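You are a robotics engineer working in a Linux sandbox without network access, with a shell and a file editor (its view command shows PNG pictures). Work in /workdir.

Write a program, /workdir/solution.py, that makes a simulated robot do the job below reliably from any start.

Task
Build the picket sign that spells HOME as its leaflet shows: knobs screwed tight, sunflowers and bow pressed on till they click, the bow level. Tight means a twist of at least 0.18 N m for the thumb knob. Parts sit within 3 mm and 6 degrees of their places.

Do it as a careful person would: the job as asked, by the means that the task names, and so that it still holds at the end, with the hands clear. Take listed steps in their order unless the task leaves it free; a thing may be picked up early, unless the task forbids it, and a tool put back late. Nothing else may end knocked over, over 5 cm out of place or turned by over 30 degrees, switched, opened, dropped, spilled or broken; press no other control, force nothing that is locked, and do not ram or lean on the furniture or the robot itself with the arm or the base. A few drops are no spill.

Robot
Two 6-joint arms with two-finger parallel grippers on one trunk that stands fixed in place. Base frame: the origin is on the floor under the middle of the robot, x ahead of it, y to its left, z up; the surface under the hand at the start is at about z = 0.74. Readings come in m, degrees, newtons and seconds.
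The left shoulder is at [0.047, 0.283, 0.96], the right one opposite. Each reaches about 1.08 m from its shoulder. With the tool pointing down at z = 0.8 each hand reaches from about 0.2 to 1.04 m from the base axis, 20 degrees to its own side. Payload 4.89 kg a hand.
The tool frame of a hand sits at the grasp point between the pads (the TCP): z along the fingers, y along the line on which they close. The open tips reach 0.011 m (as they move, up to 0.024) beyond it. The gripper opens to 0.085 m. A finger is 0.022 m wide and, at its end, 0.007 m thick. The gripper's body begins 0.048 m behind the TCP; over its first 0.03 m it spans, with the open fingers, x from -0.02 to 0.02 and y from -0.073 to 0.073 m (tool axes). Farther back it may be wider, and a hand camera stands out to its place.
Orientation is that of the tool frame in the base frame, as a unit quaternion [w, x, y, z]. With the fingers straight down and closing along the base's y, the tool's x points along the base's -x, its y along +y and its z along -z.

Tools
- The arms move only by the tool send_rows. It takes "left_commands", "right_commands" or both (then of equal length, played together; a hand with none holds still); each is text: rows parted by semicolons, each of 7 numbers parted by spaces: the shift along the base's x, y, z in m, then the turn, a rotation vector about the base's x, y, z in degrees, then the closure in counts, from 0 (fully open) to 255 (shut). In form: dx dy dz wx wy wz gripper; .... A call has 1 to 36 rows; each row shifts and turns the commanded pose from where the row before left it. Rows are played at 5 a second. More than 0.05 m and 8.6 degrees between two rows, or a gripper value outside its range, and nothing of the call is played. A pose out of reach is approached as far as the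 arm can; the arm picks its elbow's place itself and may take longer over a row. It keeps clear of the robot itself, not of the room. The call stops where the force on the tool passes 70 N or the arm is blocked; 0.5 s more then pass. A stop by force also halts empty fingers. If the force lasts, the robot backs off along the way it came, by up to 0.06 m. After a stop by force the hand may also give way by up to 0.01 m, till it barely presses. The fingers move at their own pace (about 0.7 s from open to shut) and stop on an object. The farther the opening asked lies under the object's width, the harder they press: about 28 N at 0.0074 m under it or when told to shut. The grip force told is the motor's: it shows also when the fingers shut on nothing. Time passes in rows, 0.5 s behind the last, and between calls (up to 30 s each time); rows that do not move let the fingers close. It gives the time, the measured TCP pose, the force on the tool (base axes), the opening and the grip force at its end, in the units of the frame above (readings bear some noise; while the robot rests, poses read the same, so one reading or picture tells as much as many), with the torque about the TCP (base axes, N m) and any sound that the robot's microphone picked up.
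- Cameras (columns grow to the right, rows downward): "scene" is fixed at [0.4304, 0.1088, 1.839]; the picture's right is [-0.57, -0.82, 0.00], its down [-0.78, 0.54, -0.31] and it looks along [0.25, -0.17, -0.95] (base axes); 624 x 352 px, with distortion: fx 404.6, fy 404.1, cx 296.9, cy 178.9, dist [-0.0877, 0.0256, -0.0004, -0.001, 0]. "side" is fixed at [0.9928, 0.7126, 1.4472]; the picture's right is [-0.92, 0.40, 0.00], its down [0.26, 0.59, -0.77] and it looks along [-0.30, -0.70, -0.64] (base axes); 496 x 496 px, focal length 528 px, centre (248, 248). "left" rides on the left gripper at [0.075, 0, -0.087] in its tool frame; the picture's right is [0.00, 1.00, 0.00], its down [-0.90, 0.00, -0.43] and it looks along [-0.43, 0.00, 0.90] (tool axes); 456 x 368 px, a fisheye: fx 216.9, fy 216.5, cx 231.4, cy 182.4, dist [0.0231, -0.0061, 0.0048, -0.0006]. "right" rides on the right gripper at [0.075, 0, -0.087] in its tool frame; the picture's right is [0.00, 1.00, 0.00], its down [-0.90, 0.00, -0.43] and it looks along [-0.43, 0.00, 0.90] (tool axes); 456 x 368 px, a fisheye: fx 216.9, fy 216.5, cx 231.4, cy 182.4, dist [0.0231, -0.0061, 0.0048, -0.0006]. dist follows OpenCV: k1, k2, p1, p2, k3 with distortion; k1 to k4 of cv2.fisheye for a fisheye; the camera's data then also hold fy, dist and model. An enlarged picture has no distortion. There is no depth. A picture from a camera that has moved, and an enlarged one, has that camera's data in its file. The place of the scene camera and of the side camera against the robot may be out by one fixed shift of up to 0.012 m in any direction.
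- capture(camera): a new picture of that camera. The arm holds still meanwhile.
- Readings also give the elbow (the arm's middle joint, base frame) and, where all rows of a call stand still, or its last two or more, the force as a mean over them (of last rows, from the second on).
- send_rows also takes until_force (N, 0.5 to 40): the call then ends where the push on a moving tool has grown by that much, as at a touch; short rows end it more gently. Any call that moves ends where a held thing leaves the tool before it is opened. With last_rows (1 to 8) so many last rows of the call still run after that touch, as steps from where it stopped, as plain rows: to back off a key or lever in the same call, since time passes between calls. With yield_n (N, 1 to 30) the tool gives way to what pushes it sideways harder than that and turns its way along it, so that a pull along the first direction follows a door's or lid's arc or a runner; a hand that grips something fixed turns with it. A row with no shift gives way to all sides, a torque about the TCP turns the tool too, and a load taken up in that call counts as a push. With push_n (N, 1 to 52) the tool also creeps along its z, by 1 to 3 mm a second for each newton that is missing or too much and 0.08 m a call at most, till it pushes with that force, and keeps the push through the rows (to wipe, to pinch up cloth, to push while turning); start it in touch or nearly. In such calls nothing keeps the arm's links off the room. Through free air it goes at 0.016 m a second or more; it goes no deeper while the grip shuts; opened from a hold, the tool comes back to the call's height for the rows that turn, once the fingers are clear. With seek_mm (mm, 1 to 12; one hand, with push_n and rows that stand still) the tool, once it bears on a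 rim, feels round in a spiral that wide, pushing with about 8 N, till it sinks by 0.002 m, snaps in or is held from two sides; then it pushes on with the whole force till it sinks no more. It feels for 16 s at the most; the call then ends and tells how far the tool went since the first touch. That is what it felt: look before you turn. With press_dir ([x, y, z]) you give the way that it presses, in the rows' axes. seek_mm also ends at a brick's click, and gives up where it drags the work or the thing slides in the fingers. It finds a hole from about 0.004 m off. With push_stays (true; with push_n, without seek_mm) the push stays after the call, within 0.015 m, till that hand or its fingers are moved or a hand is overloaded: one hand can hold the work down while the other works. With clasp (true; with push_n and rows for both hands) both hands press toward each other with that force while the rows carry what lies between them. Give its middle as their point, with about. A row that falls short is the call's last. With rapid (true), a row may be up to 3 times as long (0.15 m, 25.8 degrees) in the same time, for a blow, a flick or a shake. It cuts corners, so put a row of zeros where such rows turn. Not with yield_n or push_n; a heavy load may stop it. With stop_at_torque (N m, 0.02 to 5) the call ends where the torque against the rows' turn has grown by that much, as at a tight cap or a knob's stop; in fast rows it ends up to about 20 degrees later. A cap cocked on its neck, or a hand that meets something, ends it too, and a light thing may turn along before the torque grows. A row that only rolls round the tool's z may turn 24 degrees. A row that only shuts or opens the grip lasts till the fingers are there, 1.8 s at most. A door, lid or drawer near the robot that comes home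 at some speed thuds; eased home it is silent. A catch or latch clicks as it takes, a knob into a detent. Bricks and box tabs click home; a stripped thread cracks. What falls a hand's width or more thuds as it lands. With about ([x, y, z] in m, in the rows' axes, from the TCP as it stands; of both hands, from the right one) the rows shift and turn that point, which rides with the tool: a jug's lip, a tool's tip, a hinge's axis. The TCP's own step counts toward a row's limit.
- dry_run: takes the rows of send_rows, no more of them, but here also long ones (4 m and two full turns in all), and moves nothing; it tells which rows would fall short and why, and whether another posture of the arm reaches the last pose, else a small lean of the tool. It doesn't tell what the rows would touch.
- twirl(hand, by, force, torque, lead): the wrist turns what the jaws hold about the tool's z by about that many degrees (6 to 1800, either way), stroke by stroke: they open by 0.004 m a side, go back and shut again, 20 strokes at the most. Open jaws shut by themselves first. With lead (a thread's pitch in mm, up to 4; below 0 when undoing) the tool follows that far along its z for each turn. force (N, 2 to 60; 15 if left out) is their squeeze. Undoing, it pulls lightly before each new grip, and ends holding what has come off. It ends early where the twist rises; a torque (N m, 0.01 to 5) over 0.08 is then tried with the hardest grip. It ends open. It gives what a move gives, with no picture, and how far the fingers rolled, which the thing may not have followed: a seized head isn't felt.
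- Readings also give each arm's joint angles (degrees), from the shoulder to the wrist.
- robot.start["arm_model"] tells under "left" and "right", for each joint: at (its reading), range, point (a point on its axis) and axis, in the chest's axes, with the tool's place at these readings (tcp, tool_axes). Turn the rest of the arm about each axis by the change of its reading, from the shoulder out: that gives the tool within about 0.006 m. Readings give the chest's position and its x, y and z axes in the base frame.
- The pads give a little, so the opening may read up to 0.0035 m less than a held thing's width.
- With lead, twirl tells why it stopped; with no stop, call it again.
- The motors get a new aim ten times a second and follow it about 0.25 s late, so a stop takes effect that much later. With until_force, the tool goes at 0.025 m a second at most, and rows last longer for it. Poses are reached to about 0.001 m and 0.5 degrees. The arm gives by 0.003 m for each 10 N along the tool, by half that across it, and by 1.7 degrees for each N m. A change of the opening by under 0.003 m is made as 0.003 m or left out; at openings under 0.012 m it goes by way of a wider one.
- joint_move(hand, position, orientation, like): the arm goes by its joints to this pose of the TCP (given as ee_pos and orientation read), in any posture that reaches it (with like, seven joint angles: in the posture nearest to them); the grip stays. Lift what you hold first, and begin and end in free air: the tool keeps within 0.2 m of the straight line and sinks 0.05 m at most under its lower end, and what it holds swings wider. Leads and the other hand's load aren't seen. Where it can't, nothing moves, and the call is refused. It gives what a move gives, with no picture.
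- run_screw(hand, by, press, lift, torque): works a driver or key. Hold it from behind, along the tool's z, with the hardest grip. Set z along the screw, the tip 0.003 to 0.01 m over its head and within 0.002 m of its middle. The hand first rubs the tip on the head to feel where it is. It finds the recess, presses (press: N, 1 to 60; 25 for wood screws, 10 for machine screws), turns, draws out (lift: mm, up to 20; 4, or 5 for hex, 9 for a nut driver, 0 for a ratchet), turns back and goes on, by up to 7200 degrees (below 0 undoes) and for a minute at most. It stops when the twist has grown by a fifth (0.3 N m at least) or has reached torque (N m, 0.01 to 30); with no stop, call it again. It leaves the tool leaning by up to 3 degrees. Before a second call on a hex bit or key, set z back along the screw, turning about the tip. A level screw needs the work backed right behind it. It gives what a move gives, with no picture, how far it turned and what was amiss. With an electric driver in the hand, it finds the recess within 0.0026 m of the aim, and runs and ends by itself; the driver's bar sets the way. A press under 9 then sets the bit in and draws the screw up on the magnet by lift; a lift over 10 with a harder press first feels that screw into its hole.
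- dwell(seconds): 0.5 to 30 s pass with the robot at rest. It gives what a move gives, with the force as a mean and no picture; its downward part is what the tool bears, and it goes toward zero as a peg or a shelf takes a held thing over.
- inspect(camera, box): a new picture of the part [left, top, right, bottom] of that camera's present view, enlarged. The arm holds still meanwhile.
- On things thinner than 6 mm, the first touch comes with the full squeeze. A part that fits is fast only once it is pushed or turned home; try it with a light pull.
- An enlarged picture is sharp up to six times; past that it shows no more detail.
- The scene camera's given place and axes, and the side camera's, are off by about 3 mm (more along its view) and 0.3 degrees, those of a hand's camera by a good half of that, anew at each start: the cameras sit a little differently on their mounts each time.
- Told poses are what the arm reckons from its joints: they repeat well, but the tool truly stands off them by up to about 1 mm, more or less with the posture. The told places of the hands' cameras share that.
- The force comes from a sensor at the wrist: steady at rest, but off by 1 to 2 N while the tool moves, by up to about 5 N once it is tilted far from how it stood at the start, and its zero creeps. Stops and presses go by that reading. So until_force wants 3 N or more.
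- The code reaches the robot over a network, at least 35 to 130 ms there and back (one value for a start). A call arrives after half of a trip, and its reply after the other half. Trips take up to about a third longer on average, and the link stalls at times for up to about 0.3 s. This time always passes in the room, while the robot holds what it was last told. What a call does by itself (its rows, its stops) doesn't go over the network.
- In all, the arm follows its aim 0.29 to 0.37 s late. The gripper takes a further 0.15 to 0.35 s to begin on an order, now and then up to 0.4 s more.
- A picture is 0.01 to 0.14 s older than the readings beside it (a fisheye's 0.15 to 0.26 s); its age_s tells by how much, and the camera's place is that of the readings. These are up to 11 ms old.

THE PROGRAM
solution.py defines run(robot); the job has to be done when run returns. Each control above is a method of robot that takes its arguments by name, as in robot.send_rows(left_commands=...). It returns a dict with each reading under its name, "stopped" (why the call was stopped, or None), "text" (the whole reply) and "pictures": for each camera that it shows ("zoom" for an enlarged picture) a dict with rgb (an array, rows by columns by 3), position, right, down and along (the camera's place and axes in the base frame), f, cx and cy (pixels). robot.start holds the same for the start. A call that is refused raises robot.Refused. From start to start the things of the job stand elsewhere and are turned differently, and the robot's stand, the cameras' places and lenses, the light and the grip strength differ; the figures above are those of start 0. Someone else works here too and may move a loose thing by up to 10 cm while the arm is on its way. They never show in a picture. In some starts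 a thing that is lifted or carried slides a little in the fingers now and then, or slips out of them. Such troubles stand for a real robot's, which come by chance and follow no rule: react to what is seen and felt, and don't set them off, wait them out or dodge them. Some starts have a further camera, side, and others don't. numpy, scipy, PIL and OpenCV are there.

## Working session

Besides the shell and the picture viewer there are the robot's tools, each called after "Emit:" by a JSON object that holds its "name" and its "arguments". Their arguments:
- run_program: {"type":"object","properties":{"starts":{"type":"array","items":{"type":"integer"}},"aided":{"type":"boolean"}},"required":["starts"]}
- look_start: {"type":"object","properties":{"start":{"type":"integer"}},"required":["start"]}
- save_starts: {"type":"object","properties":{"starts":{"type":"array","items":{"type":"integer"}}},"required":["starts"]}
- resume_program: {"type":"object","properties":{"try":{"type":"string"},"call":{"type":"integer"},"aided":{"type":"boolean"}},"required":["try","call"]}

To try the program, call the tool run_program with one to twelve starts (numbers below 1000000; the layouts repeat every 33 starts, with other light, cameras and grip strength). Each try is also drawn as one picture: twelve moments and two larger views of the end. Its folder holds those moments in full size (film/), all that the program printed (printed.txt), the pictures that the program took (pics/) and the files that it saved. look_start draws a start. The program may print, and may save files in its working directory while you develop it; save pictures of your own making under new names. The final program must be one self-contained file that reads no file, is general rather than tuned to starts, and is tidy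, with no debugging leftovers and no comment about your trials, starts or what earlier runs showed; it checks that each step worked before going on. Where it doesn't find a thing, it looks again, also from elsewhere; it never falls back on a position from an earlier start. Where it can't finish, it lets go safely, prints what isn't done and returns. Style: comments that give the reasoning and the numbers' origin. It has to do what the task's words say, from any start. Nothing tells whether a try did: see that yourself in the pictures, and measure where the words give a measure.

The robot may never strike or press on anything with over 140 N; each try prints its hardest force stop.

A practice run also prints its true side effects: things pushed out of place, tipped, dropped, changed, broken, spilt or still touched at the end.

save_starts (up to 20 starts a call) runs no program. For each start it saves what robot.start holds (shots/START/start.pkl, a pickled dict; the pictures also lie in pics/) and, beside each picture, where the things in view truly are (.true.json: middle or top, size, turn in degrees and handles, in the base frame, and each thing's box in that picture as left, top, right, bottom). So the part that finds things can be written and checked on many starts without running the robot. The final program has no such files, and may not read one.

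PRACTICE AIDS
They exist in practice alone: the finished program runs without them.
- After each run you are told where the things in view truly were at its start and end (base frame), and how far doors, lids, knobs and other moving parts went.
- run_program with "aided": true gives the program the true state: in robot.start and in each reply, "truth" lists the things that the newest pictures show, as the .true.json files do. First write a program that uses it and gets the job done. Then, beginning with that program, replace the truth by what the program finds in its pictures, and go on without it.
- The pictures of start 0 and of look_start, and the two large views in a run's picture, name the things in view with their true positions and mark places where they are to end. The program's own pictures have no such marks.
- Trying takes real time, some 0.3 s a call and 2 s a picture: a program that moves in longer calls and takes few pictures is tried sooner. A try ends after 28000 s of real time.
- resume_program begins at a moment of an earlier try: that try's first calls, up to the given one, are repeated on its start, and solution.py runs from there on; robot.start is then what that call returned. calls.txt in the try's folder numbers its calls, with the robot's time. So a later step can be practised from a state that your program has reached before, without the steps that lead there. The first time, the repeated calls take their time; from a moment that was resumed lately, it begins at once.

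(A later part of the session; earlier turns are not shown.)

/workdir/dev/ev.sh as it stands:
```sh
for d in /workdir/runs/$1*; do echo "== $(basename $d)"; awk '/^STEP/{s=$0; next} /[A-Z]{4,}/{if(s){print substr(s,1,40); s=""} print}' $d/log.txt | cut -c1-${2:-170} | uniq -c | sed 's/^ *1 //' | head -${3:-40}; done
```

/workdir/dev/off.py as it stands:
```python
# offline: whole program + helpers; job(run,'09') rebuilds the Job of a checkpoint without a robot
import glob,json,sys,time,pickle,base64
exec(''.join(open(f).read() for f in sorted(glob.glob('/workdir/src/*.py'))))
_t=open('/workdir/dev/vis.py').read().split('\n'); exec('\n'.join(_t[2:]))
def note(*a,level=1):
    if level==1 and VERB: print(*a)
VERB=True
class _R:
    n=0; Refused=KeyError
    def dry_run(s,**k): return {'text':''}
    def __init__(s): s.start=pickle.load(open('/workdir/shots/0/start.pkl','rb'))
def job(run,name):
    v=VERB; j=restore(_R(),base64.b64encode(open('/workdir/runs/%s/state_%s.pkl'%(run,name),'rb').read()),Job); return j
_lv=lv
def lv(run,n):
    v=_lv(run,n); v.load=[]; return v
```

Emit:
{"name": "run_program", "arguments": {"starts": [140,141,142,143,144,145,146,147,148,149,150,151]}}

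```text
start 140: the program ran to its end; ended at 1908 s after 965 calls; force stops 0; side effects: none; picture: runs/041_start140/film.png
truly, at the start (base frame, m): sign back middle [0.8, -0.065, 0.769], turned -90.0 degrees; white picket middle [0.746, 0.32, 0.765], turned -90.0 degrees; green picket middle [0.746, 0.235, 0.765], turned -90.0 degrees; white picket middle [0.747, -0.365, 0.765], turned -90.0 degrees; green picket middle [0.776, -0.49, 0.761], turned -52.0 degrees; cross rail middle [0.647, -0.065, 0.761], turned -90.0 degrees; cross rail middle [0.95, -0.065, 0.761], turned -90.0 degrees; letter h plaque middle [0.921, 0.226, 0.757], turned 9.0 degrees; wreath plaque middle [0.942, 0.311, 0.765], turned 59.0 degrees; letter m plaque middle [0.996, -0.482, 0.754], turned -65.0 degrees; letter e plaque middle [0.958, -0.304, 0.757], turned 94.0 degrees; thumb knob middle [0.721, 0.157, 0.758], turned -65.0 degrees; sunflower button middle [0.79, 0.145, 0.759], turned -90.0 degrees; thumb knob middle [0.606, 0.178, 0.753], turned 134.0 degrees; sunflower button middle [0.855, 0.145, 0.759], turned -90.0 degrees; thumb knob middle [0.617, -0.309, 0.758], turned -115.0 degrees
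truly, at the end (base frame, m): sign back middle [0.798, -0.063, 0.769], turned -90.0 degrees; white picket middle [0.798, 0.036, 0.771], turned -90.0 degrees; green picket middle [0.797, -0.031, 0.771], turned -90.0 degrees; white picket middle [0.796, -0.096, 0.771], turned -90.0 degrees; green picket middle [0.797, -0.162, 0.771], turned -90.0 degrees; cross rail middle [0.846, -0.064, 0.776], turned -90.0 degrees; cross rail middle [0.723, -0.062, 0.776], turned -90.0 degrees; letter h plaque middle [0.786, 0.036, 0.78], turned 90.0 degrees; wreath plaque middle [0.786, -0.031, 0.788], turned -92.0 degrees; letter m plaque middle [0.784, -0.096, 0.78], turned -90.0 degrees; letter e plaque middle [0.785, -0.162, 0.78], turned -90.0 degrees; thumb knob middle [0.848, 0.036, 0.79], turned -88.0 degrees; sunflower button middle [0.723, -0.029, 0.792], turned -90.0 degrees; thumb knob middle [0.724, 0.037, 0.79], turned 153.0 degrees; sunflower button middle [0.847, -0.03, 0.792], turned -91.0 degrees; thumb knob middle [0.722, -0.161, 0.79], turned -141.0 degrees
The sign is finished.

start 141: the program ran to its end; ended at 1785 s after 848 calls; force stops 0; side effects: none; picture: runs/041_start141/film.png
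truly, at the start (base frame, m): sign back middle [0.65, -0.065, 0.769], turned -90.0 degrees; white picket middle [0.596, 0.32, 0.765], turned -90.0 degrees; green picket middle [0.596, 0.235, 0.765], turned -90.0 degrees; white picket middle [0.596, -0.365, 0.765], turned -90.0 degrees; green picket middle [0.596, -0.45, 0.765], turned -90.0 degrees; cross rail middle [0.497, -0.065, 0.761], turned -90.0 degrees; cross rail middle [0.8, -0.065, 0.761], turned -90.0 degrees; letter h plaque middle [0.832, 0.229, 0.756], turned 156.0 degrees; wreath plaque middle [0.822, 0.32, 0.765], turned -117.0 degrees; letter m plaque middle [0.746, -0.399, 0.757], turned -2.0 degrees; letter e plaque middle [0.832, -0.349, 0.756], turned -57.0 degrees; thumb knob middle [0.503, 0.178, 0.758], turned 94.0 degrees; sunflower button middle [0.64, 0.145, 0.759], turned -90.0 degrees; thumb knob middle [0.551, 0.113, 0.758], turned -97.0 degrees; sunflower button middle [0.705, 0.145, 0.759], turned -90.0 degrees; thumb knob middle [0.471, -0.261, 0.758], turned 34.0 degrees
truly, at the end (base frame, m): sign back middle [0.649, -0.064, 0.769], turned -90.0 degrees; white picket middle [0.648, 0.036, 0.771], turned -90.0 degrees; green picket middle [0.648, -0.031, 0.771], turned -90.0 degrees; white picket middle [0.648, -0.096, 0.771], turned -90.0 degrees; green picket middle [0.647, -0.162, 0.771], turned -91.0 degrees; cross rail middle [0.574, -0.064, 0.776], turned -90.0 degrees; cross rail middle [0.697, -0.064, 0.776], turned -91.0 degrees; letter h plaque middle [0.637, 0.036, 0.78], turned 90.0 degrees; wreath plaque middle [0.636, -0.031, 0.788], turned -91.0 degrees; letter m plaque middle [0.637, -0.097, 0.78], turned -90.0 degrees; letter e plaque middle [0.636,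 -0.162, 0.78], turned -91.0 degrees; thumb knob middle [0.574, 0.036, 0.79], turned 80.0 degrees; sunflower button middle [0.574, -0.03, 0.792], turned -91.0 degrees; thumb knob middle [0.698, 0.035, 0.79], turned -124.0 degrees; sunflower button middle [0.698, -0.031, 0.792], turned -91.0 degrees; thumb knob middle [0.574, -0.162, 0.79], turned 11.0 degrees
The sign is finished.

start 142: the program ran to its end; ended at 1299 s after 873 calls; force stops 0; side effects: none; picture: runs/041_start142/film.png
truly, at the start (base frame, m): sign back middle [0.7, -0.015, 0.769], turned -90.0 degrees; white picket middle [0.646, 0.37, 0.765], turned -90.0 degrees; green picket middle [0.646, 0.285, 0.765], turned -90.0 degrees; white picket middle [0.646, -0.315, 0.765], turned -90.0 degrees; green picket middle [0.672, -0.395, 0.763], turned 88.0 degrees; cross rail middle [0.547, -0.015, 0.761], turned -90.0 degrees; cross rail middle [0.85, -0.015, 0.761], turned -90.0 degrees; letter h plaque middle [0.82, 0.285, 0.757], turned -90.0 degrees; wreath plaque middle [0.802, 0.369, 0.765], turned 99.0 degrees; letter m plaque middle [0.951, -0.299, 0.748], turned -129.0 degrees; letter e plaque middle [0.849, -0.283, 0.757], turned 89.0 degrees; thumb knob middle [0.549, 0.154, 0.758], turned -103.0 degrees; sunflower button middle [0.69, 0.195, 0.759], turned -90.0 degrees; thumb knob middle [0.625, 0.195, 0.758], turned -90.0 degrees; sunflower button middle [0.755, 0.195, 0.759], turned -90.0 degrees; thumb knob middle [0.577, -0.255, 0.758], turned -17.0 degrees
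truly, at the end (base frame, m): sign back middle [0.701, -0.016, 0.769], turned -90.0 degrees; white picket middle [0.7, 0.084, 0.771], turned -90.0 degrees; green picket middle [0.644, 0.286, 0.758], turned 90.0 degrees; white picket middle [0.647, -0.315, 0.765], turned -90.0 degrees; green picket middle [0.672, -0.395, 0.763], turned 88.0 degrees; cross rail middle [0.547, -0.015, 0.761], turned -90.0 degrees; cross rail middle [0.85, -0.015, 0.761], turned -90.0 degrees; letter h plaque middle [0.82, 0.285, 0.757], turned -90.0 degrees; wreath plaque middle [0.802, 0.369, 0.765], turned 99.0 degrees; letter m plaque middle [0.951, -0.299, 0.748], turned -129.0 degrees; letter e plaque middle [0.849, -0.283, 0.757], turned 89.0 degrees; thumb knob middle [0.549, 0.154, 0.758], turned -103.0 degrees; sunflower button middle [0.69, 0.195, 0.759], turned -90.0 degrees; thumb knob middle [0.625, 0.195, 0.758], turned -90.0 degrees; sunflower button middle [0.755, 0.195, 0.759], turned -90.0 degrees; thumb knob middle [0.577, -0.255, 0.758], turned -17.0 degrees
Stopped: the green picket didn't go on
Not mounted: green picket, white picket, green picket, rail, rail, knob, knob, knob, knob, sunflower, sunflower, sunflower, sunflower, H, wreath, M, E, bow

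start 143: the program ran to its end; ended at 2049 s after 1004 calls; force stops 0; side effects: none; picture: runs/041_start143/film.png
truly, at the start (base frame, m): sign back middle [0.75, -0.065, 0.769], turned -90.0 degrees; white picket middle [0.657, 0.332, 0.762], turned -72.0 degrees; green picket middle [0.696, 0.235, 0.765], turned -90.0 degrees; white picket middle [0.696, -0.365, 0.765], turned -90.0 degrees; green picket middle [0.654, -0.49, 0.759], turned 118.0 degrees; cross rail middle [0.597, -0.065, 0.761], turned -90.0 degrees; cross rail middle [0.9, -0.065, 0.761], turned -90.0 degrees; letter h plaque middle [0.902, 0.239, 0.757], turned 144.0 degrees; wreath plaque middle [0.898, 0.337, 0.765], turned 171.0 degrees; letter m plaque middle [0.95, -0.41, 0.753], turned -7.0 degrees; letter e plaque middle [0.851, -0.443, 0.757], turned 167.0 degrees; thumb knob middle [0.587, 0.17, 0.758], turned -8.0 degrees; sunflower button middle [0.74, 0.145, 0.759], turned -90.0 degrees; thumb knob middle [0.651, 0.175, 0.758], turned -171.0 degrees; sunflower button middle [0.805, 0.145, 0.759], turned -90.0 degrees; thumb knob middle [0.613, -0.294, 0.758], turned 146.0 degrees
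truly, at the end (base frame, m): sign back middle [0.747, -0.063, 0.769], turned -90.0 degrees; white picket middle [0.745, 0.036, 0.771], turned -90.0 degrees; green picket middle [0.745, -0.031, 0.771], turned -90.0 degrees; white picket middle [0.745, -0.097, 0.771], turned -90.0 degrees; green picket middle [0.745, -0.163, 0.771], turned -90.0 degrees; cross rail middle [0.672, -0.063, 0.776], turned -90.0 degrees; cross rail middle [0.796, -0.063, 0.776], turned -90.0 degrees; letter h plaque middle [0.734, 0.036, 0.78], turned 90.0 degrees; wreath plaque middle [0.734, -0.031, 0.788], turned -89.0 degrees; letter m plaque middle [0.734, -0.097, 0.78], turned -90.0 degrees; letter e plaque middle [0.734, -0.163, 0.78], turned -90.0 degrees; thumb knob middle [0.671, 0.036, 0.79], turned -36.0 degrees; sunflower button middle [0.672, -0.03, 0.792], turned -89.0 degrees; thumb knob middle [0.795, 0.036, 0.79], turned 166.0 degrees; sunflower button middle [0.796, -0.03, 0.792], turned -90.0 degrees; thumb knob middle [0.672, -0.162, 0.79], turned 117.0 degrees
The sign is finished.

start 144: the program ran to its end; ended at 1745 s after 817 calls; force stops 0; side effects: none; picture: runs/041_start144/film.png
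truly, at the start (base frame, m): sign back middle [0.65, -0.015, 0.769], turned -90.0 degrees; white picket middle [0.596, 0.37, 0.765], turned -90.0 degrees; green picket middle [0.596, 0.285, 0.765], turned -90.0 degrees; white picket middle [0.596, -0.315, 0.765], turned -90.0 degrees; green picket middle [0.596, -0.4, 0.765], turned -90.0 degrees; cross rail middle [0.497, -0.015, 0.761], turned -90.0 degrees; cross rail middle [0.8, -0.015, 0.761], turned -90.0 degrees; letter h plaque middle [0.77, 0.285, 0.757], turned -90.0 degrees; wreath plaque middle [0.791, 0.385, 0.765], turned -159.0 degrees; letter m plaque middle [0.806, -0.443, 0.757], turned 168.0 degrees; letter e plaque middle [0.831, -0.315, 0.756], turned 81.0 degrees; thumb knob middle [0.505, 0.228, 0.758], turned 13.0 degrees; sunflower button middle [0.64, 0.195, 0.759], turned -90.0 degrees; thumb knob middle [0.494, 0.173, 0.758], turned 106.0 degrees; sunflower button middle [0.705, 0.195, 0.759], turned -90.0 degrees; thumb knob middle [0.477, -0.25, 0.758], turned 148.0 degrees
truly, at the end (base frame, m): sign back middle [0.649, -0.014, 0.769], turned -91.0 degrees; white picket middle [0.649, 0.085, 0.771], turned -91.0 degrees; green picket middle [0.647, 0.019, 0.771], turned -90.0 degrees; white picket middle [0.647, -0.047, 0.771], turned -91.0 degrees; green picket middle [0.647, -0.114, 0.771], turned -91.0 degrees; cross rail middle [0.574, -0.014, 0.776], turned -90.0 degrees; cross rail middle [0.697, -0.015, 0.776], turned -91.0 degrees; letter h plaque middle [0.637, 0.085, 0.78], turned -90.0 degrees; wreath plaque middle [0.635, 0.018, 0.788], turned -90.0 degrees; letter m plaque middle [0.636, -0.047, 0.78], turned -90.0 degrees; letter e plaque middle [0.635, -0.113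, 0.78], turned -90.0 degrees; thumb knob middle [0.575, 0.086, 0.79], turned -11.0 degrees; sunflower button middle [0.574, 0.02, 0.792], turned -90.0 degrees; thumb knob middle [0.699, 0.084, 0.79], turned 82.0 degrees; sunflower button middle [0.698, 0.018, 0.792], turned -90.0 degrees; thumb knob middle [0.573, -0.112, 0.79], turned 126.0 degrees
The sign is finished.

start 145: the program ran to its end; ended at 1979 s after 939 calls; force stops 0; side effects: none; picture: runs/041_start145/film.png
truly, at the start (base frame, m): sign back middle [0.65, -0.015, 0.769], turned -90.0 degrees; white picket middle [0.597, 0.37, 0.765], turned -90.0 degrees; green picket middle [0.597, 0.285, 0.765], turned -90.0 degrees; white picket middle [0.597, -0.315, 0.765], turned -90.0 degrees; green picket middle [0.612, -0.4, 0.765], turned -90.0 degrees; cross rail middle [0.497, -0.015, 0.761], turned -90.0 degrees; cross rail middle [0.8, -0.015, 0.761], turned -90.0 degrees; letter h plaque middle [0.78, 0.29, 0.757], turned 64.0 degrees; wreath plaque middle [0.83, 0.37, 0.764], turned -96.0 degrees; letter m plaque middle [0.8, -0.211, 0.757], turned -153.0 degrees; letter e plaque middle [0.82, -0.37, 0.757], turned -92.0 degrees; thumb knob middle [0.456, 0.328, 0.753], turned -96.0 degrees; sunflower button middle [0.631, 0.219, 0.759], turned -152.0 degrees; thumb knob middle [0.568, 0.158, 0.758], turned -100.0 degrees; sunflower button middle [0.705, 0.195, 0.759], turned -90.0 degrees; thumb knob middle [0.5, -0.197, 0.758], turned -167.0 degrees
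truly, at the end (base frame, m): sign back middle [0.649, -0.014, 0.769], turned -90.0 degrees; white picket middle [0.648, 0.085, 0.771], turned -90.0 degrees; green picket middle [0.648, 0.019, 0.771], turned -90.0 degrees; white picket middle [0.647, -0.047, 0.771], turned -90.0 degrees; green picket middle [0.648, -0.113, 0.771], turned -90.0 degrees; cross rail middle [0.574, -0.014, 0.776], turned -90.0 degrees; cross rail middle [0.698, -0.013, 0.776], turned -91.0 degrees; letter h plaque middle [0.636, 0.085, 0.78], turned 90.0 degrees; wreath plaque middle [0.636, 0.02, 0.788], turned -90.0 degrees; letter m plaque middle [0.636, -0.047, 0.78], turned -90.0 degrees; letter e plaque middle [0.636, -0.113, 0.78], turned -90.0 degrees; thumb knob middle [0.574, 0.086, 0.79], turned 144.0 degrees; sunflower button middle [0.574, 0.02, 0.792], turned -153.0 degrees; thumb knob middle [0.698, 0.085, 0.79], turned -129.0 degrees; sunflower button middle [0.698, 0.019, 0.792], turned -107.0 degrees; thumb knob middle [0.574, -0.112, 0.79], turned 169.0 degrees
The sign is finished.

start 146: the program ran to its end; ended at 1850 s after 819 calls; force stops 0; side effects: none; picture: runs/041_start146/film.png
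truly, at the start (base frame, m): sign back middle [0.55, 0.035, 0.769], turned -90.0 degrees; white picket middle [0.497, 0.42, 0.765], turned -90.0 degrees; green picket middle [0.497, 0.335, 0.765], turned -90.0 degrees; white picket middle [0.497, -0.265, 0.765], turned -90.0 degrees; green picket middle [0.51, -0.354, 0.765], turned -96.0 degrees; cross rail middle [0.397, 0.035, 0.761], turned -90.0 degrees; cross rail middle [0.7, 0.035, 0.761], turned -90.0 degrees; letter h plaque middle [0.721, 0.333, 0.757], turned 2.0 degrees; wreath plaque middle [0.701, 0.423, 0.765], turned -143.0 degrees; letter m plaque middle [0.68, -0.394, 0.757], turned -115.0 degrees; letter e plaque middle [0.709, -0.268, 0.757], turned 51.0 degrees; thumb knob middle [0.375, 0.278, 0.758], turned -127.0 degrees; sunflower button middle [0.381, 0.203, 0.759], turned 90.0 degrees; thumb knob middle [0.485, 0.278, 0.758], turned -172.0 degrees; sunflower button middle [0.597, 0.224, 0.759], turned -96.0 degrees; thumb knob middle [0.378, -0.17, 0.758], turned -149.0 degrees
truly, at the end (base frame, m): sign back middle [0.549, 0.034, 0.769], turned -90.0 degrees; white picket middle [0.547, 0.133, 0.771], turned -90.0 degrees; green picket middle [0.547, 0.066, 0.771], turned -90.0 degrees; white picket middle [0.546, 0.001, 0.771], turned -90.0 degrees; green picket middle [0.547, -0.065, 0.771], turned -90.0 degrees; cross rail middle [0.473, 0.033, 0.776], turned -90.0 degrees; cross rail middle [0.598, 0.033, 0.776], turned -90.0 degrees; letter h plaque middle [0.536, 0.132, 0.78], turned 90.0 degrees; wreath plaque middle [0.535, 0.066, 0.788], turned -90.0 degrees; letter m plaque middle [0.535, 0.001, 0.78], turned -90.0 degrees; letter e plaque middle [0.535, -0.065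, 0.78], turned -90.0 degrees; thumb knob middle [0.473, 0.133, 0.79], turned -149.0 degrees; sunflower button middle [0.473, 0.067, 0.792], turned 90.0 degrees; thumb knob middle [0.597, 0.133, 0.79], turned 166.0 degrees; sunflower button middle [0.597, 0.067, 0.792], turned -97.0 degrees; thumb knob middle [0.473, -0.065, 0.79], turned -178.0 degrees
The sign is finished.

start 147: the program ran to its end; ended at 1781 s after 838 calls; force stops 0; side effects: none; picture: runs/041_start147/film.png
truly, at the start (base frame, m): sign back middle [0.75, -0.015, 0.769], turned -90.0 degrees; white picket middle [0.696, 0.37, 0.765], turned -90.0 degrees; green picket middle [0.696, 0.285, 0.765], turned -90.0 degrees; white picket middle [0.697, -0.315, 0.765], turned -90.0 degrees; green picket middle [0.697, -0.4, 0.765], turned -90.0 degrees; cross rail middle [0.597, -0.015, 0.761], turned -90.0 degrees; cross rail middle [0.9, -0.015, 0.761], turned -90.0 degrees; letter h plaque middle [0.87, 0.285, 0.757], turned -90.0 degrees; wreath plaque middle [0.908, 0.384, 0.765], turned -44.0 degrees; letter m plaque middle [1.031, -0.39, 0.748], turned -17.0 degrees; letter e plaque middle [0.911, -0.325, 0.757], turned -58.0 degrees; thumb knob middle [0.574, 0.184, 0.758], turned -172.0 degrees; sunflower button middle [0.738, 0.214, 0.759], turned 149.0 degrees; thumb knob middle [0.663, 0.219, 0.758], turned -119.0 degrees; sunflower button middle [0.805, 0.195, 0.759], turned -90.0 degrees; thumb knob middle [0.577, -0.204, 0.758], turned 152.0 degrees
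truly, at the end (base frame, m): sign back middle [0.749, -0.014, 0.769], turned -90.0 degrees; white picket middle [0.748, 0.085, 0.771], turned -90.0 degrees; green picket middle [0.747, 0.019, 0.771], turned -91.0 degrees; white picket middle [0.747, -0.047, 0.771], turned -90.0 degrees; green picket middle [0.746, -0.113, 0.771], turned -90.0 degrees; cross rail middle [0.674, -0.014, 0.776], turned -90.0 degrees; cross rail middle [0.797, -0.015, 0.776], turned -90.0 degrees; letter h plaque middle [0.737, 0.084, 0.78], turned -90.0 degrees; wreath plaque middle [0.735, 0.018, 0.788], turned -91.0 degrees; letter m plaque middle [0.735, -0.047, 0.78], turned -91.0 degrees; letter e plaque middle [0.734, -0.114, 0.78], turned -91.0 degrees; thumb knob middle [0.674, 0.085, 0.79], turned 167.0 degrees; sunflower button middle [0.674, 0.019, 0.792], turned 148.0 degrees; thumb knob middle [0.798, 0.085, 0.79], turned -170.0 degrees; sunflower button middle [0.798, 0.019, 0.792], turned -90.0 degrees; thumb knob middle [0.673, -0.113, 0.79], turned 128.0 degrees
The sign is finished.

start 148: the program ran to its end; ended at 1766 s after 796 calls; force stops 0; side effects: none; picture: runs/041_start148/film.png
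truly, at the start (base frame, m): sign back middle [0.7, 0.035, 0.769], turned -90.0 degrees; white picket middle [0.658, 0.434, 0.765], turned -72.0 degrees; green picket middle [0.646, 0.335, 0.765], turned -90.0 degrees; white picket middle [0.646, -0.265, 0.765], turned -90.0 degrees; green picket middle [0.658, -0.388, 0.759], turned 68.0 degrees; cross rail middle [0.547, 0.035, 0.761], turned -90.0 degrees; cross rail middle [0.85, 0.035, 0.761], turned -90.0 degrees; letter h plaque middle [0.82, 0.335, 0.757], turned -90.0 degrees; wreath plaque middle [0.85, 0.435, 0.765], turned 71.0 degrees; letter m plaque middle [0.997, -0.242, 0.748], turned -155.0 degrees; letter e plaque middle [0.82, -0.198, 0.757], turned 73.0 degrees; thumb knob middle [0.572, 0.262, 0.758], turned -36.0 degrees; sunflower button middle [0.686, 0.262, 0.759], turned -84.0 degrees; thumb knob middle [0.625, 0.245, 0.758], turned -90.0 degrees; sunflower button middle [0.755, 0.245, 0.759], turned -90.0 degrees; thumb knob middle [0.533, -0.197, 0.758], turned -78.0 degrees
truly, at the end (base frame, m): sign back middle [0.699, 0.036, 0.769], turned -90.0 degrees; white picket middle [0.697, 0.134, 0.771], turned -90.0 degrees; green picket middle [0.697, 0.068, 0.771], turned -90.0 degrees; white picket middle [0.697, 0.003, 0.771], turned -90.0 degrees; green picket middle [0.696, -0.063, 0.771], turned -90.0 degrees; cross rail middle [0.623, 0.036, 0.776], turned -90.0 degrees; cross rail middle [0.748, 0.035, 0.776], turned -90.0 degrees; letter h plaque middle [0.685, 0.134, 0.78], turned -90.0 degrees; wreath plaque middle [0.685, 0.069, 0.788], turned -90.0 degrees; letter m plaque middle [0.686, 0.003, 0.78], turned -90.0 degrees; letter e plaque middle [0.685, -0.063,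 0.78], turned -90.0 degrees; thumb knob middle [0.624, 0.135, 0.79], turned -63.0 degrees; sunflower button middle [0.624, 0.069, 0.792], turned -83.0 degrees; thumb knob middle [0.748, 0.135, 0.79], turned -108.0 degrees; sunflower button middle [0.748, 0.069, 0.792], turned -90.0 degrees; thumb knob middle [0.623, -0.063, 0.79], turned -108.0 degrees
The sign is finished.

start 149: the program ran to its end; ended at 1830 s after 811 calls; force stops 0; side effects: none; picture: runs/041_start149/film.png
truly, at the start (base frame, m): sign back middle [0.7, -0.015, 0.769], turned -90.0 degrees; white picket middle [0.646, 0.37, 0.765], turned -90.0 degrees; green picket middle [0.646, 0.285, 0.765], turned -90.0 degrees; white picket middle [0.646, -0.315, 0.765], turned -90.0 degrees; green picket middle [0.646, -0.4, 0.765], turned -90.0 degrees; cross rail middle [0.547, -0.015, 0.761], turned -90.0 degrees; cross rail middle [0.85, -0.015, 0.761], turned -90.0 degrees; letter h plaque middle [0.85, 0.27, 0.757], turned -60.0 degrees; wreath plaque middle [0.809, 0.39, 0.765], turned -151.0 degrees; letter m plaque middle [0.992, -0.354, 0.748], turned -7.0 degrees; letter e plaque middle [0.858, -0.322, 0.757], turned 71.0 degrees; thumb knob middle [0.517, 0.225, 0.758], turned -29.0 degrees; sunflower button middle [0.532, 0.16, 0.759], turned 123.0 degrees; thumb knob middle [0.582, 0.228, 0.758], turned -123.0 degrees; sunflower button middle [0.739, 0.203, 0.759], turned 9.0 degrees; thumb knob middle [0.559, -0.192, 0.758], turned -67.0 degrees
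truly, at the end (base frame, m): sign back middle [0.699, -0.014, 0.769], turned -90.0 degrees; white picket middle [0.698, 0.085, 0.771], turned -90.0 degrees; green picket middle [0.697, 0.018, 0.771], turned -90.0 degrees; white picket middle [0.697, -0.047, 0.771], turned -90.0 degrees; green picket middle [0.697, -0.113, 0.771], turned -90.0 degrees; cross rail middle [0.623, -0.014, 0.776], turned -90.0 degrees; cross rail middle [0.748, -0.015, 0.776], turned -90.0 degrees; letter h plaque middle [0.687, 0.085, 0.78], turned -90.0 degrees; wreath plaque middle [0.685, 0.018, 0.788], turned -90.0 degrees; letter m plaque middle [0.686, -0.046, 0.78], turned -90.0 degrees; letter e plaque middle [0.686, -0.113, 0.78], turned -90.0 degrees; thumb knob middle [0.624, 0.085, 0.79], turned -54.0 degrees; sunflower button middle [0.624, 0.019, 0.792], turned 124.0 degrees; thumb knob middle [0.748, 0.085, 0.79], turned -150.0 degrees; sunflower button middle [0.748, 0.019, 0.792], turned 10.0 degrees; thumb knob middle [0.623, -0.113, 0.79], turned -87.0 degrees
The sign is finished.

start 150: the program ran to its end; ended at 1893 s after 876 calls; force stops 0; side effects: none; picture: runs/041_start150/film.png
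truly, at the start (base frame, m): sign back middle [0.75, -0.115, 0.769], turned -90.0 degrees; white picket middle [0.697, 0.27, 0.765], turned -90.0 degrees; green picket middle [0.697, 0.185, 0.765], turned -90.0 degrees; white picket middle [0.697, -0.415, 0.765], turned -90.0 degrees; green picket middle [0.697, -0.5, 0.765], turned -90.0 degrees; cross rail middle [0.597, -0.115, 0.761], turned -90.0 degrees; cross rail middle [0.9, -0.115, 0.761], turned -90.0 degrees; letter h plaque middle [0.927, 0.165, 0.757], turned -161.0 degrees; wreath plaque middle [0.911, 0.278, 0.765], turned -109.0 degrees; letter m plaque middle [0.897, -0.535, 0.757], turned 22.0 degrees; letter e plaque middle [1.032, -0.411, 0.748], turned -52.0 degrees; thumb knob middle [0.632, 0.077, 0.758], turned 18.0 degrees; sunflower button middle [0.74, 0.095, 0.759], turned -90.0 degrees; thumb knob middle [0.689, 0.123, 0.758], turned 148.0 degrees; sunflower button middle [0.805, 0.095, 0.759], turned -90.0 degrees; thumb knob middle [0.634, -0.351, 0.758], turned 70.0 degrees
truly, at the end (base frame, m): sign back middle [0.748, -0.114, 0.769], turned -90.0 degrees; white picket middle [0.747, -0.015, 0.771], turned -90.0 degrees; green picket middle [0.747, -0.08, 0.771], turned -90.0 degrees; white picket middle [0.746, -0.146, 0.771], turned -90.0 degrees; green picket middle [0.746, -0.213, 0.771], turned -91.0 degrees; cross rail middle [0.673, -0.113, 0.776], turned -90.0 degrees; cross rail middle [0.796, -0.114, 0.776], turned -90.0 degrees; letter h plaque middle [0.736, -0.016, 0.78], turned -90.0 degrees; wreath plaque middle [0.735, -0.081, 0.788], turned -90.0 degrees; letter m plaque middle [0.735, -0.146, 0.78], turned -90.0 degrees; letter e plaque middle [0.734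, -0.212, 0.78], turned -90.0 degrees; thumb knob middle [0.673, -0.014, 0.79], turned 31.0 degrees; sunflower button middle [0.673, -0.08, 0.792], turned -91.0 degrees; thumb knob middle [0.797, -0.015, 0.79], turned 122.0 degrees; sunflower button middle [0.797, -0.081, 0.792], turned -90.0 degrees; thumb knob middle [0.796, -0.213, 0.79], turned 48.0 degrees
The sign is finished.

start 151: the program ran to its end; ended at 1830 s after 860 calls; force stops 0; side effects: none; picture: runs/041_start151/film.png
truly, at the start (base frame, m): sign back middle [0.7, -0.065, 0.769], turned -90.0 degrees; white picket middle [0.646, 0.32, 0.765], turned -90.0 degrees; green picket middle [0.646, 0.235, 0.765], turned -90.0 degrees; white picket middle [0.647, -0.365, 0.765], turned -90.0 degrees; green picket middle [0.647, -0.45, 0.765], turned -90.0 degrees; cross rail middle [0.547, -0.065, 0.761], turned -90.0 degrees; cross rail middle [0.85, -0.065, 0.761], turned -90.0 degrees; letter h plaque middle [0.82, 0.235, 0.757], turned -90.0 degrees; wreath plaque middle [0.855, 0.33, 0.765], turned 73.0 degrees; letter m plaque middle [0.842, -0.417, 0.757], turned -20.0 degrees; letter e plaque middle [0.828, -0.285, 0.757], turned 64.0 degrees; thumb knob middle [0.517, 0.164, 0.758], turned 120.0 degrees; sunflower button middle [0.69, 0.145, 0.759], turned -90.0 degrees; thumb knob middle [0.625, 0.145, 0.758], turned -90.0 degrees; sunflower button middle [0.755, 0.145, 0.759], turned -90.0 degrees; thumb knob middle [0.519, -0.296, 0.758], turned 89.0 degrees
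truly, at the end (base frame, m): sign back middle [0.699, -0.062, 0.769], turned -90.0 degrees; white picket middle [0.698, 0.037, 0.771], turned -90.0 degrees; green picket middle [0.698, -0.029, 0.771], turned -90.0 degrees; white picket middle [0.698, -0.094, 0.771], turned -90.0 degrees; green picket middle [0.697, -0.16, 0.771], turned -90.0 degrees; cross rail middle [0.624, -0.061, 0.776], turned -91.0 degrees; cross rail middle [0.747, -0.062, 0.776], turned -90.0 degrees; letter h plaque middle [0.686, 0.037, 0.78], turned -90.0 degrees; wreath plaque middle [0.687, -0.029, 0.788], turned -91.0 degrees; letter m plaque middle [0.686, -0.094, 0.78], turned -91.0 degrees; letter e plaque middle [0.685, -0.16, 0.78], turned -90.0 degrees; thumb knob middle [0.624, 0.038, 0.79], turned 96.0 degrees; sunflower button middle [0.624, -0.028, 0.792], turned -91.0 degrees; thumb knob middle [0.748, 0.037, 0.79], turned -115.0 degrees; sunflower button middle [0.748, -0.029, 0.792], turned -90.0 degrees; thumb knob middle [0.623, -0.16, 0.79], turned 69.0 degrees
The sign is finished.
```

```bash
cd /workdir; ls; ls runs | tail -20; sh dev/ev.sh 041_start142 170 120
```

```text
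build.py
dev
m.png
m2.png
mont.py
pics
runs
shots
show_truth.py
solution.py
src
start0
040_start132
040_start133
040_start134
040_start135
040_start136
040_start137
040_start138
040_start139
041_start140
041_start141
041_start142
041_start143
041_start144
041_start145
041_start146
041_start147
041_start148
041_start149
041_start150
041_start151
== 041_start142
STEP 1 green picket (0, 33.0, 0) t 138.6
    DROPPED at [686.8  17.2 800.6] tilt 0.1 head -0.06 166.5
  plan RESTAGE left (90, 15.6, 0, 0, [0.0, -0.0, 0.0]) pitch -20 open 32 cost 6.8 goal [678.5 464.7 740. ] tilt 0.0 head -0.21
    DROPPED at [682.3 263.2 827.1] tilt 18.7 head -0.09 208.9
    PUSHED: height 7.7 off [ 0.03 -0.06] 
    PUSHED: height 7.5 off [0.03 0.05] 
    PUSHED: height 7.7 off [0.01 0.01] 
    SET ASIDE
    PUSHED: height 7.4 off [0.36 0.34] 
    PUSHED: height 7.4 off [0.44 0.59] 
    PUSHED: height 7.4 off [ 0.3  -0.24] 
    SET ASIDE
    PUSHED: height 7.5 off [ 0.6  -0.33] 
    PUSHED: height 7.4 off [ 0.43 -0.05] 
    DROPPED at [687.2  17.9 793.4] tilt 0.1 head 0.01 470.6
    PUSHED: height 7.4 off [0.47 0.01] 
    PUSHED: height 7.2 off [0.47 0.2 ] 
    PUSHED: height 7.2 off [ 0.15 -0.38] 
    SET ASIDE
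    PUSHED: height 7.4 off [ 0.31 -0.28] 
    PUSHED: height 7.7 off [0.4  0.03] 
    PUSHED: height 7.5 off [ 0.39 -0.13] 
    SET ASIDE
    PUSHED: height 7.8 off [ 0.34 -0.08] 
    PUSHED: height 7.5 off [-0.15  0.  ] 
    PUSHED: height 7.4 off [ 0.21 -0.31] 
    SET ASIDE
    PUSHED: height 7.5 off [0.93 0.17] 
    PUSHED: height 7.6 off [ 0.3  -0.45] 
    PUSHED: height 7.5 off [0.54 0.5 ] 
    SET ASIDE
    PUSHED: height 7.4 off [ 0.26 -0.6 ] 
    PUSHED: height 7.4 off [0.15 0.57] 
    PUSHED: height 7.3 off [-0.05  0.24] 
    SET ASIDE
    PUSHED: height 7.4 off [0.22 0.12] 
    PUSHED: height 7.3 off [0.44 0.5 ] 
    PUSHED: height 7.7 off [ 0.45 -0.03] 
    SET ASIDE
    PUSHED: height 7.7 off [ 0.15 -0.14] 
    PUSHED: height 7.3 off [ 0.32 -0.18] 
    PUSHED: height 7.3 off [-0.05 -0.23] 
    SET ASIDE
    PUSHED: height 7.2 off [0.33 0.14] 
    PUSHED: height 7.3 off [ 0.73 -0.05] 
    PUSHED: height 7.3 off [0.02 0.26] 
    SET ASIDE
    PUSHED: height 7.3 off [0.09 0.53] 
    PUSHED: height 7.3 off [0.1  0.07] 
    PUSHED: height 7.3 off [-0.13  0.14] 
    SET ASIDE
TRACE Traceback (most recent call last):
```

```bash
cd /workdir; wc -l src/*.py; cat runs/041_start142/log.txt | cut -c1-220 | head -150
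```

```text
    33 src/05_dev.py
   142 src/10_geom.py
   117 src/20_models.py
   256 src/30_fit.py
   327 src/40_survey.py
   189 src/50_arm.py
   213 src/55_grasp.py
   505 src/60_scene.py
   328 src/70_handling.py
   379 src/80_job.py
  2489 total
  stock back [(0.95, [685.0, -18.0], 0.0)]
  stock rail [(0.88, [849.0, -16.0], 2.0), (0.86, [547.0, -16.0], 2.0)]
  stock white picket [(0.97, [633.0, 372.0], 0.0), (0.95, [633.0, -314.0], 0.0)]
  stock green picket [(0.95, [633.0, 286.0], 0.0), (0.93, [685.0, -396.0], 180.0)]
  stock plaque [(0.93, [817.0, 288.0], 0.0), (0.86, [847.0, -284.0], 0.0), (0.8, [939.0, -302.0], 140.0), (0.77, [799.0, 370.0], 0.0)]
  stock sunflower [(0.94, [689.0, 196.0], 0.0), (0.94, [753.0, 196.0], 0.0), (0.92, [755.0, -226.0], 0.0), (0.9, [691.0, -226.0], 0.0)]
  stock bow [(0.59, [909.0, 316.0], 40.0)]
  stock knob [(0.88, [577.0, -256.0], 0.0), (0.81, [625.0, -226.0], 0.0), (0.8, [549.0, 154.0], 0.0), (0.74, [623.0, 194.0], 0.0)]
calibrated right [ 75.28  -1.41 -87.03] [-19.95 -19.99  88.39] [687.1 -15.6 763. ] tilt 0.0 head -0.06 [0.52 0.61 0.57 0.74 0.67 0.68]
    hanger [-0.12  0.05]
calibrated left [ 77.02   0.08 -86.5 ] [-19.97 -20.11  88.37] [687.2 -15.1 763. ] tilt 0.0 head 0.03 [0.48 0.53 0.58 0.69 0.6  0.52]
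    hanger [-0.08 -0.  ]
checkpoint 00 call 40
STEP 0 white picket (0, 99.0, 0) t 85.1
    refind [(0.95, [-9.0, -3.0], 0.0, 'white picket')]
      flat 0.70 [635.2 369.9 757.2] tilt 0.1 head 0.05 free 0.70 [635.2 369.9 757.2] tilt 0.3 head 0.06
      shows 19 covered 0.98 share 0.75
      shows 20 covered 0.98 share 0.79
  located white picket [635.2 369.9 757.2] tilt 0.1 head 0.05 share 0.70 views 18 
  plan direct left (0, 52, 0, 0, [0.0, -0.0, 0.0]) pitch 0 open 68 cost 0.7 goal [687.1  83.9 762.9] tilt 0.0 head 0.03
      shows 21 covered 0.98 share 0.88
    refit [635.1 369.9 757.3] tilt 0.2 head 0.05
      shows 22 covered 0.95 share 0.89
    refit [635.1 369.9 757.3] tilt 0.3 head 0.04
    gripped 0.0519 32.0 hold [-0.4 -0.4 21.6] tilt 179.9 head 179.96
    in hand 23 shift [ 0.14 -0.04 -0.15] turn [-0.06  0.01  0.03] share 0.91 w 0.0519
    sign [24] [ 0.01  0.44 -0.01] turn -0.12 share 0.54 159
    in hand 25 shift [-0.03  0.   -0.06] turn [0.01 0.01 0.01] share 0.87 w 0.0519
    host 26 [-0.07 -0.41  0.  ] share 0.84 100 
    down: height 0.6 off [ 0.32 -0.24] force [ 0.2 -0.5  0.5] True 
    sign [27] [-0.28 -0.63 -0.02] turn -0.08 share 0.43 203
    check 28 [ 0.46 -0.13] turn -0.08 shares [0.79]
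checkpoint 01 call 80
STEP 1 green picket (0, 33.0, 0) t 138.6
    refind [(0.97, [-9.0, -1.0], 0.0, 'green picket')]
      flat 0.67 [635.3 284.8 757.1] tilt 0.1 head 0.08 free 0.67 [635.3 284.8 757.1] tilt 0.2 head 0.08
      shows 31 covered 0.98 share 0.63
      shows 32 covered 0.98 share 0.75
  located green picket [635.3 284.8 757.1] tilt 0.1 head 0.08 share 0.67 views 30 
  plan direct left (0, 52, 0, 0, [0.0, -0.0, 0.0]) pitch 0 open 68 cost 1.7 goal [687.   17.7 763. ] tilt 0.0 head -0.17
      shows 33 covered 0.98 share 0.88
    refit [635.2 284.8 757.1] tilt 0.1 head 0.06
      shows 34 covered 0.97 share 0.79
    refit [635.2 284.9 757.1] tilt 0.2 head 0.05
    gripped 0.0519 31.9 hold [ 0.3  0.3 22.4] tilt 179.9 head 179.50
    in hand 35 shift [ 0.27 -0.02 -0.18] turn [-0.   -0.01  0.14] share 0.80 w 0.0519
    sign [36] [-0.16  0.04  0.06] turn -0.04 share 0.55 133
    in hand 37 shift [-0.03  0.03 -0.16] turn [ 0.05 -0.01  0.08] share 0.78 w 0.0519
    host 38 [-0.03 -0.49  0.  ] share 0.66 99 
    DROPPED at [686.8  17.2 800.6] tilt 0.1 head -0.06 166.5
    refind [(0.78, [9.0, 17.0], 0.0, 'green picket')]
      beside 0.24 0.22
      flat 0.24 [687.   37.5 786.4] tilt 0.0 head -0.16 free 0.79 [687.3  32.  779.6] tilt 39.3 head 0.00
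      shows 40 covered 0.97 share 0.84
      shows 41 covered 0.97 share 0.90
  located green picket [687.3  32.  779.6] tilt 39.3 head 0.00 share 0.79 views 39 
  plan RESTAGE left (90, 15.6, 0, 0, [0.0, -0.0, 0.0]) pitch -20 open 32 cost 6.8 goal [678.5 464.7 740. ] tilt 0.0 head -0.21
      shows 42 covered 0.98 share 0.88
    refit [687.4  32.  779.5] tilt 39.3 head 0.03
      shows 43 covered 0.95 share 0.92
    refit [687.4  32.  779.5] tilt 39.2 head 0.02
    gripped 0.016 31.6 hold [ 5.3  0.5 36.1] tilt 160.0 head -89.68
    in hand 44 shift [-0.31  0.04 -0.08] turn [-0.09 -0.14 -0.07] share 0.80 w 0.016
    DROPPED at [682.3 263.2 827.1] tilt 18.7 head -0.09 208.9
    refind [(0.88, [-6.0, 17.0], 355.0, 'green picket')]
      beside 0.32 0.33
      flat 0.32 [686.5 281.4 761.6] tilt 0.2 head -6.45 free 0.61 [687.2 281.3 757. ] tilt 4.7 head -6.44
      shows 46 covered 1.00 share 0.70
      shows 47 covered 1.00 share 0.58
  located green picket [687.2 281.3 757. ] tilt 4.7 head -6.44 share 0.61 views 45 
  plan direct left (0, 52, 0, 0, [0.2, -0.0, 2.0]) pitch 5 open 68 cost 1.8 goal [686.8  17.7 763. ] tilt 0.0 head -0.21
      shows 48 covered 1.00 share 0.78
    refit [687.2 281.4 756.9] tilt 4.6 head -6.42
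      shows 49 covered 1.00 share 0.71
    refit [687.1 281.4 756.9] tilt 4.7 head -6.43
    gripped 0.0519 32.0 hold [-0.3  0.9 25.6] tilt 175.0 head -179.98
    in hand 50 shift [ 0.24 -0.02 -0.12] turn [-0.02  0.    0.16] share 0.72 w 0.0519
    sign [51] [0.3  0.34 0.03] turn 0.12 share 0.58 119
    in hand 52 shift [-0.26 -0.03 -0.29] turn [-0.    0.42  0.02] share 0.63 w 0.0519
    host 53 [-0.04 -0.36  0.  ] share 0.68 95 
    down: height 7.7 off [-0.07 -0.06] force [ 1.5 -0.1  0.7] True 
    PUSHED: height 7.7 off [ 0.03 -0.06] 
    sign [54] [ 0.06 -0.22  0.02] turn -0.06 share 0.62 122
    in hand 55 shift [-0.02 -0.    0.01] turn [ 0.02  0.03 -0.01] share 0.63 w 0.0519
    host 56 [-0.09 -0.24  0.  ] share 0.66 95 
    down: height 7.5 off [-0.07  0.05] force [0.6 0.7 0.8] True 
    PUSHED: height 7.5 off [0.03 0.05] 
    sign [57] [-0.15  0.03  0.05] turn -0.02 share 0.58 119
    in hand 58 shift [-0.01 -0.01 -0.02] turn [ 0.    0.03 -0.03] share 0.64 w 0.0519
    host 59 [-0.12 -0.33  0.  ] share 0.73 95 
    down: height 7.7 off [-0.09  0.01] force [0.6 0.1 1.3] True 
    PUSHED: height 7.7 off [0.01 0.01] 
    SET ASIDE
    in hand 60 shift [0.26 0.01 0.25] turn [-0.03 -0.37 -0.02] share 0.67 w 0.0519
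    refind [(1.0, [-10.0, 0.0], 0.0, 'green picket')]
      beside 0.56 0.56
      flat 0.56 [633.4 285.3 757.2] tilt 0.1 head 0.26 free 0.56 [633.4 285.3 757.2] tilt 0.3 head 0.27
      shows 62 covered 1.00 share 0.52
      shows 63 covered 1.00 share 0.61
  located green picket [633.4 285.3 757.2] tilt 0.1 head 0.26 share 0.56 views 61 
  plan direct left (0, 52, 0, 0, [0.0, -0.0, 0.0]) pitch 0 open 68 cost 1.7 goal [687.   17.9 763. ] tilt 0.0 head -0.17
      shows 64 covered 1.00 share 0.75
    refit [633.3 285.4 757.2] tilt 0.1 head 0.29
      shows 65 covered 1.00 share 0.72
    refit [633.3 285.4 757.2] tilt 0.2 head 0.29
    gripped 0.0519 31.6 hold [-0.1  0.1 23. ] tilt 179.8 head 179.82
    in hand 66 shift [ 0.22  0.01 -0.07] turn [-0.04  0.02 -0.02] share 0.67 w 0.0519
    sign [67] [0.48 0.01 0.05] turn 0.09 share 0.52 133
    in hand 68 shift [-0.08 -0.01 -0.16] turn [0.01 0.21 0.07] share 0.65 w 0.0519
    host 69 [-0.13 -0.48  0.  ] share 0.62 99 
    down: height 7.4 off [0.36 0.34] force [ 1.3 -0.2  1. ] True 
    PUSHED: height 7.4 off [0.36 0.34] 
    sign [70] [-0.51  0.05  0.04] turn 0.00 share 0.51 134
    in hand 71 shift [-0.   -0.01 -0.02] turn [0.01 0.01 0.03] share 0.66 w 0.0519
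    host 72 [ 0.01 -0.48  0.  ] share 0.62 100 
    down: height 7.4 off [0.34 0.69] force [0.7 0.  0.9] True 
    PUSHED: height 7.4 off [0.44 0.59] 
    sign [73] [ 0.1  -0.08  0.05] turn -0.10 share 0.54 132
    in hand 74 shift [-0.   -0.    0.01] turn [ 0.   -0.03  0.  ] share 0.64 w 0.0519
    host 75 [-0.02 -0.38  0.  ] share 0.62 100 
    down: height 7.4 off [ 0.3  -0.24] force [0.4 0.2 0.4] True 
    PUSHED: height 7.4 off [ 0.3  -0.24] 
    SET ASIDE
    in hand 76 shift [0.13 0.04 0.1 ] turn [-0.02 -0.16 -0.02] share 0.71 w 0.0519
    refind [(0.99, [-10.0, 0.0], 0.0, 'green picket')]
      beside 0.56 0.56
      flat 0.56 [633.5 285.6 756.9] tilt 0.1 head -0.05 free 0.56 [633.5 285.6 756.9] tilt 0.2 head -0.05
      shows 78 covered 1.00 share 0.53
      shows 79 covered 1.00 share 0.62
  located green picket [633.5 285.6 756.9] tilt 0.1 head -0.05 share 0.56 views 77 
  plan direct left (0, 52, 0, 0, [0.0, -0.0, 0.0]) pitch 0 open 68 cost 1.7 goal [687.1  17.8 763. ] tilt 0.0 head -0.18
      shows 80 covered 1.00 share 0.75
    refit [633.5 285.6 756.9] tilt 0.2 head -0.01
      shows 81 covered 1.00 share 0.71
    refit [633.4 285.7 756.9] tilt 0.2 head -0.01
    gripped 0.0519 31.9 hold [-0.6  0.4 23. ] tilt 179.9 head -179.99
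    in hand 82 shift [ 0.33 -0.01 -0.23] turn [-0.02  0.03  0.08] share 0.69 w 0.0519
    sign [83] [0.06 0.15 0.03] turn -0.01 share 0.54 132
    in hand 84 shift [-0.11 -0.03 -0.29] turn [0.01 0.02 0.07] share 0.64 w 0.0519
    host 85 [-0.03 -0.43  0.  ] share 0.64 100 
    down: height 7.5 off [ 0.5  -0.23] force [0.4 0.8 0.8] True 
    PUSHED: height 7.5 off [ 0.6  -0.33] 
    sign [86] [0.12 0.12 0.03] turn 0.04 share 0.59 132
    in hand 87 shift [-0.01 -0.01 -0.01] turn [ 0.01  0.04 -0.01] share 0.66 w 0.0519
    host 88 [-0.04 -0.43  0.  ] share 0.65 101 
    down: height 24.7 off [ 0.73 -0.35] force [-0.5  0.4 -1.2] True 
    PUSHED: height 7.4 off [ 0.43 -0.05] 
    sign [89] [-0.28 -0.07  0.01] turn -0.01 share 0.57 132
    in hand 90 shift [0.01 0.   0.01] turn [ 0.01 -0.01 -0.03] share 0.64 w 0.0519
    host 91 [ 0.02 -0.41  0.  ] share 0.62 100 
```

```bash
cd /workdir; cat dev/pics.py; python3 dev/pics.py 041_start142:39,40,45,46,47,48; ls runs/041_start142 | head -30; cat runs/041_start142/printed.txt | tail -30
```

```text
exec(open('/workdir/dev/off.py').read())
ims=[]
for a in sys.argv[1:]:
    run,ns=a.split(':')
    for n in ns.split(','):
        v=lv(run,int(n)); im=cv2.resize(v.rgb.astype(np.uint8)[:,:,::-1],(400,400)).copy(); cv2.putText(im,run[4:]+':'+n,(4,16),0,0.5,(255,0,255),1); ims.append(im)
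while len(ims)%4: ims.append(ims[0]*0)
cv2.imwrite('/workdir/dev/t.png',np.vstack([np.hstack(ims[i:i+4]) for i in range(0,len(ims),4)]))
calls.txt
film
film.png
full.txt
log.txt
pics
printed.txt
solution.py
state_00.pkl
state_01.pkl
v000.pkl
v001.pkl
v002.pkl
v003.pkl
v004.pkl
v005.pkl
v006.pkl
v007.pkl
v008.pkl
v009.pkl
v010.pkl
v011.pkl
v012.pkl
v013.pkl
v014.pkl
v015.pkl
v016.pkl
v017.pkl
v018.pkl
v019.pkl
Stopped: the green picket didn't go on
Not mounted: green picket, white picket, green picket, rail, rail, knob, knob, knob, knob, sunflower, sunflower, sunflower, sunflower, H, wreath, M, E, bow
```

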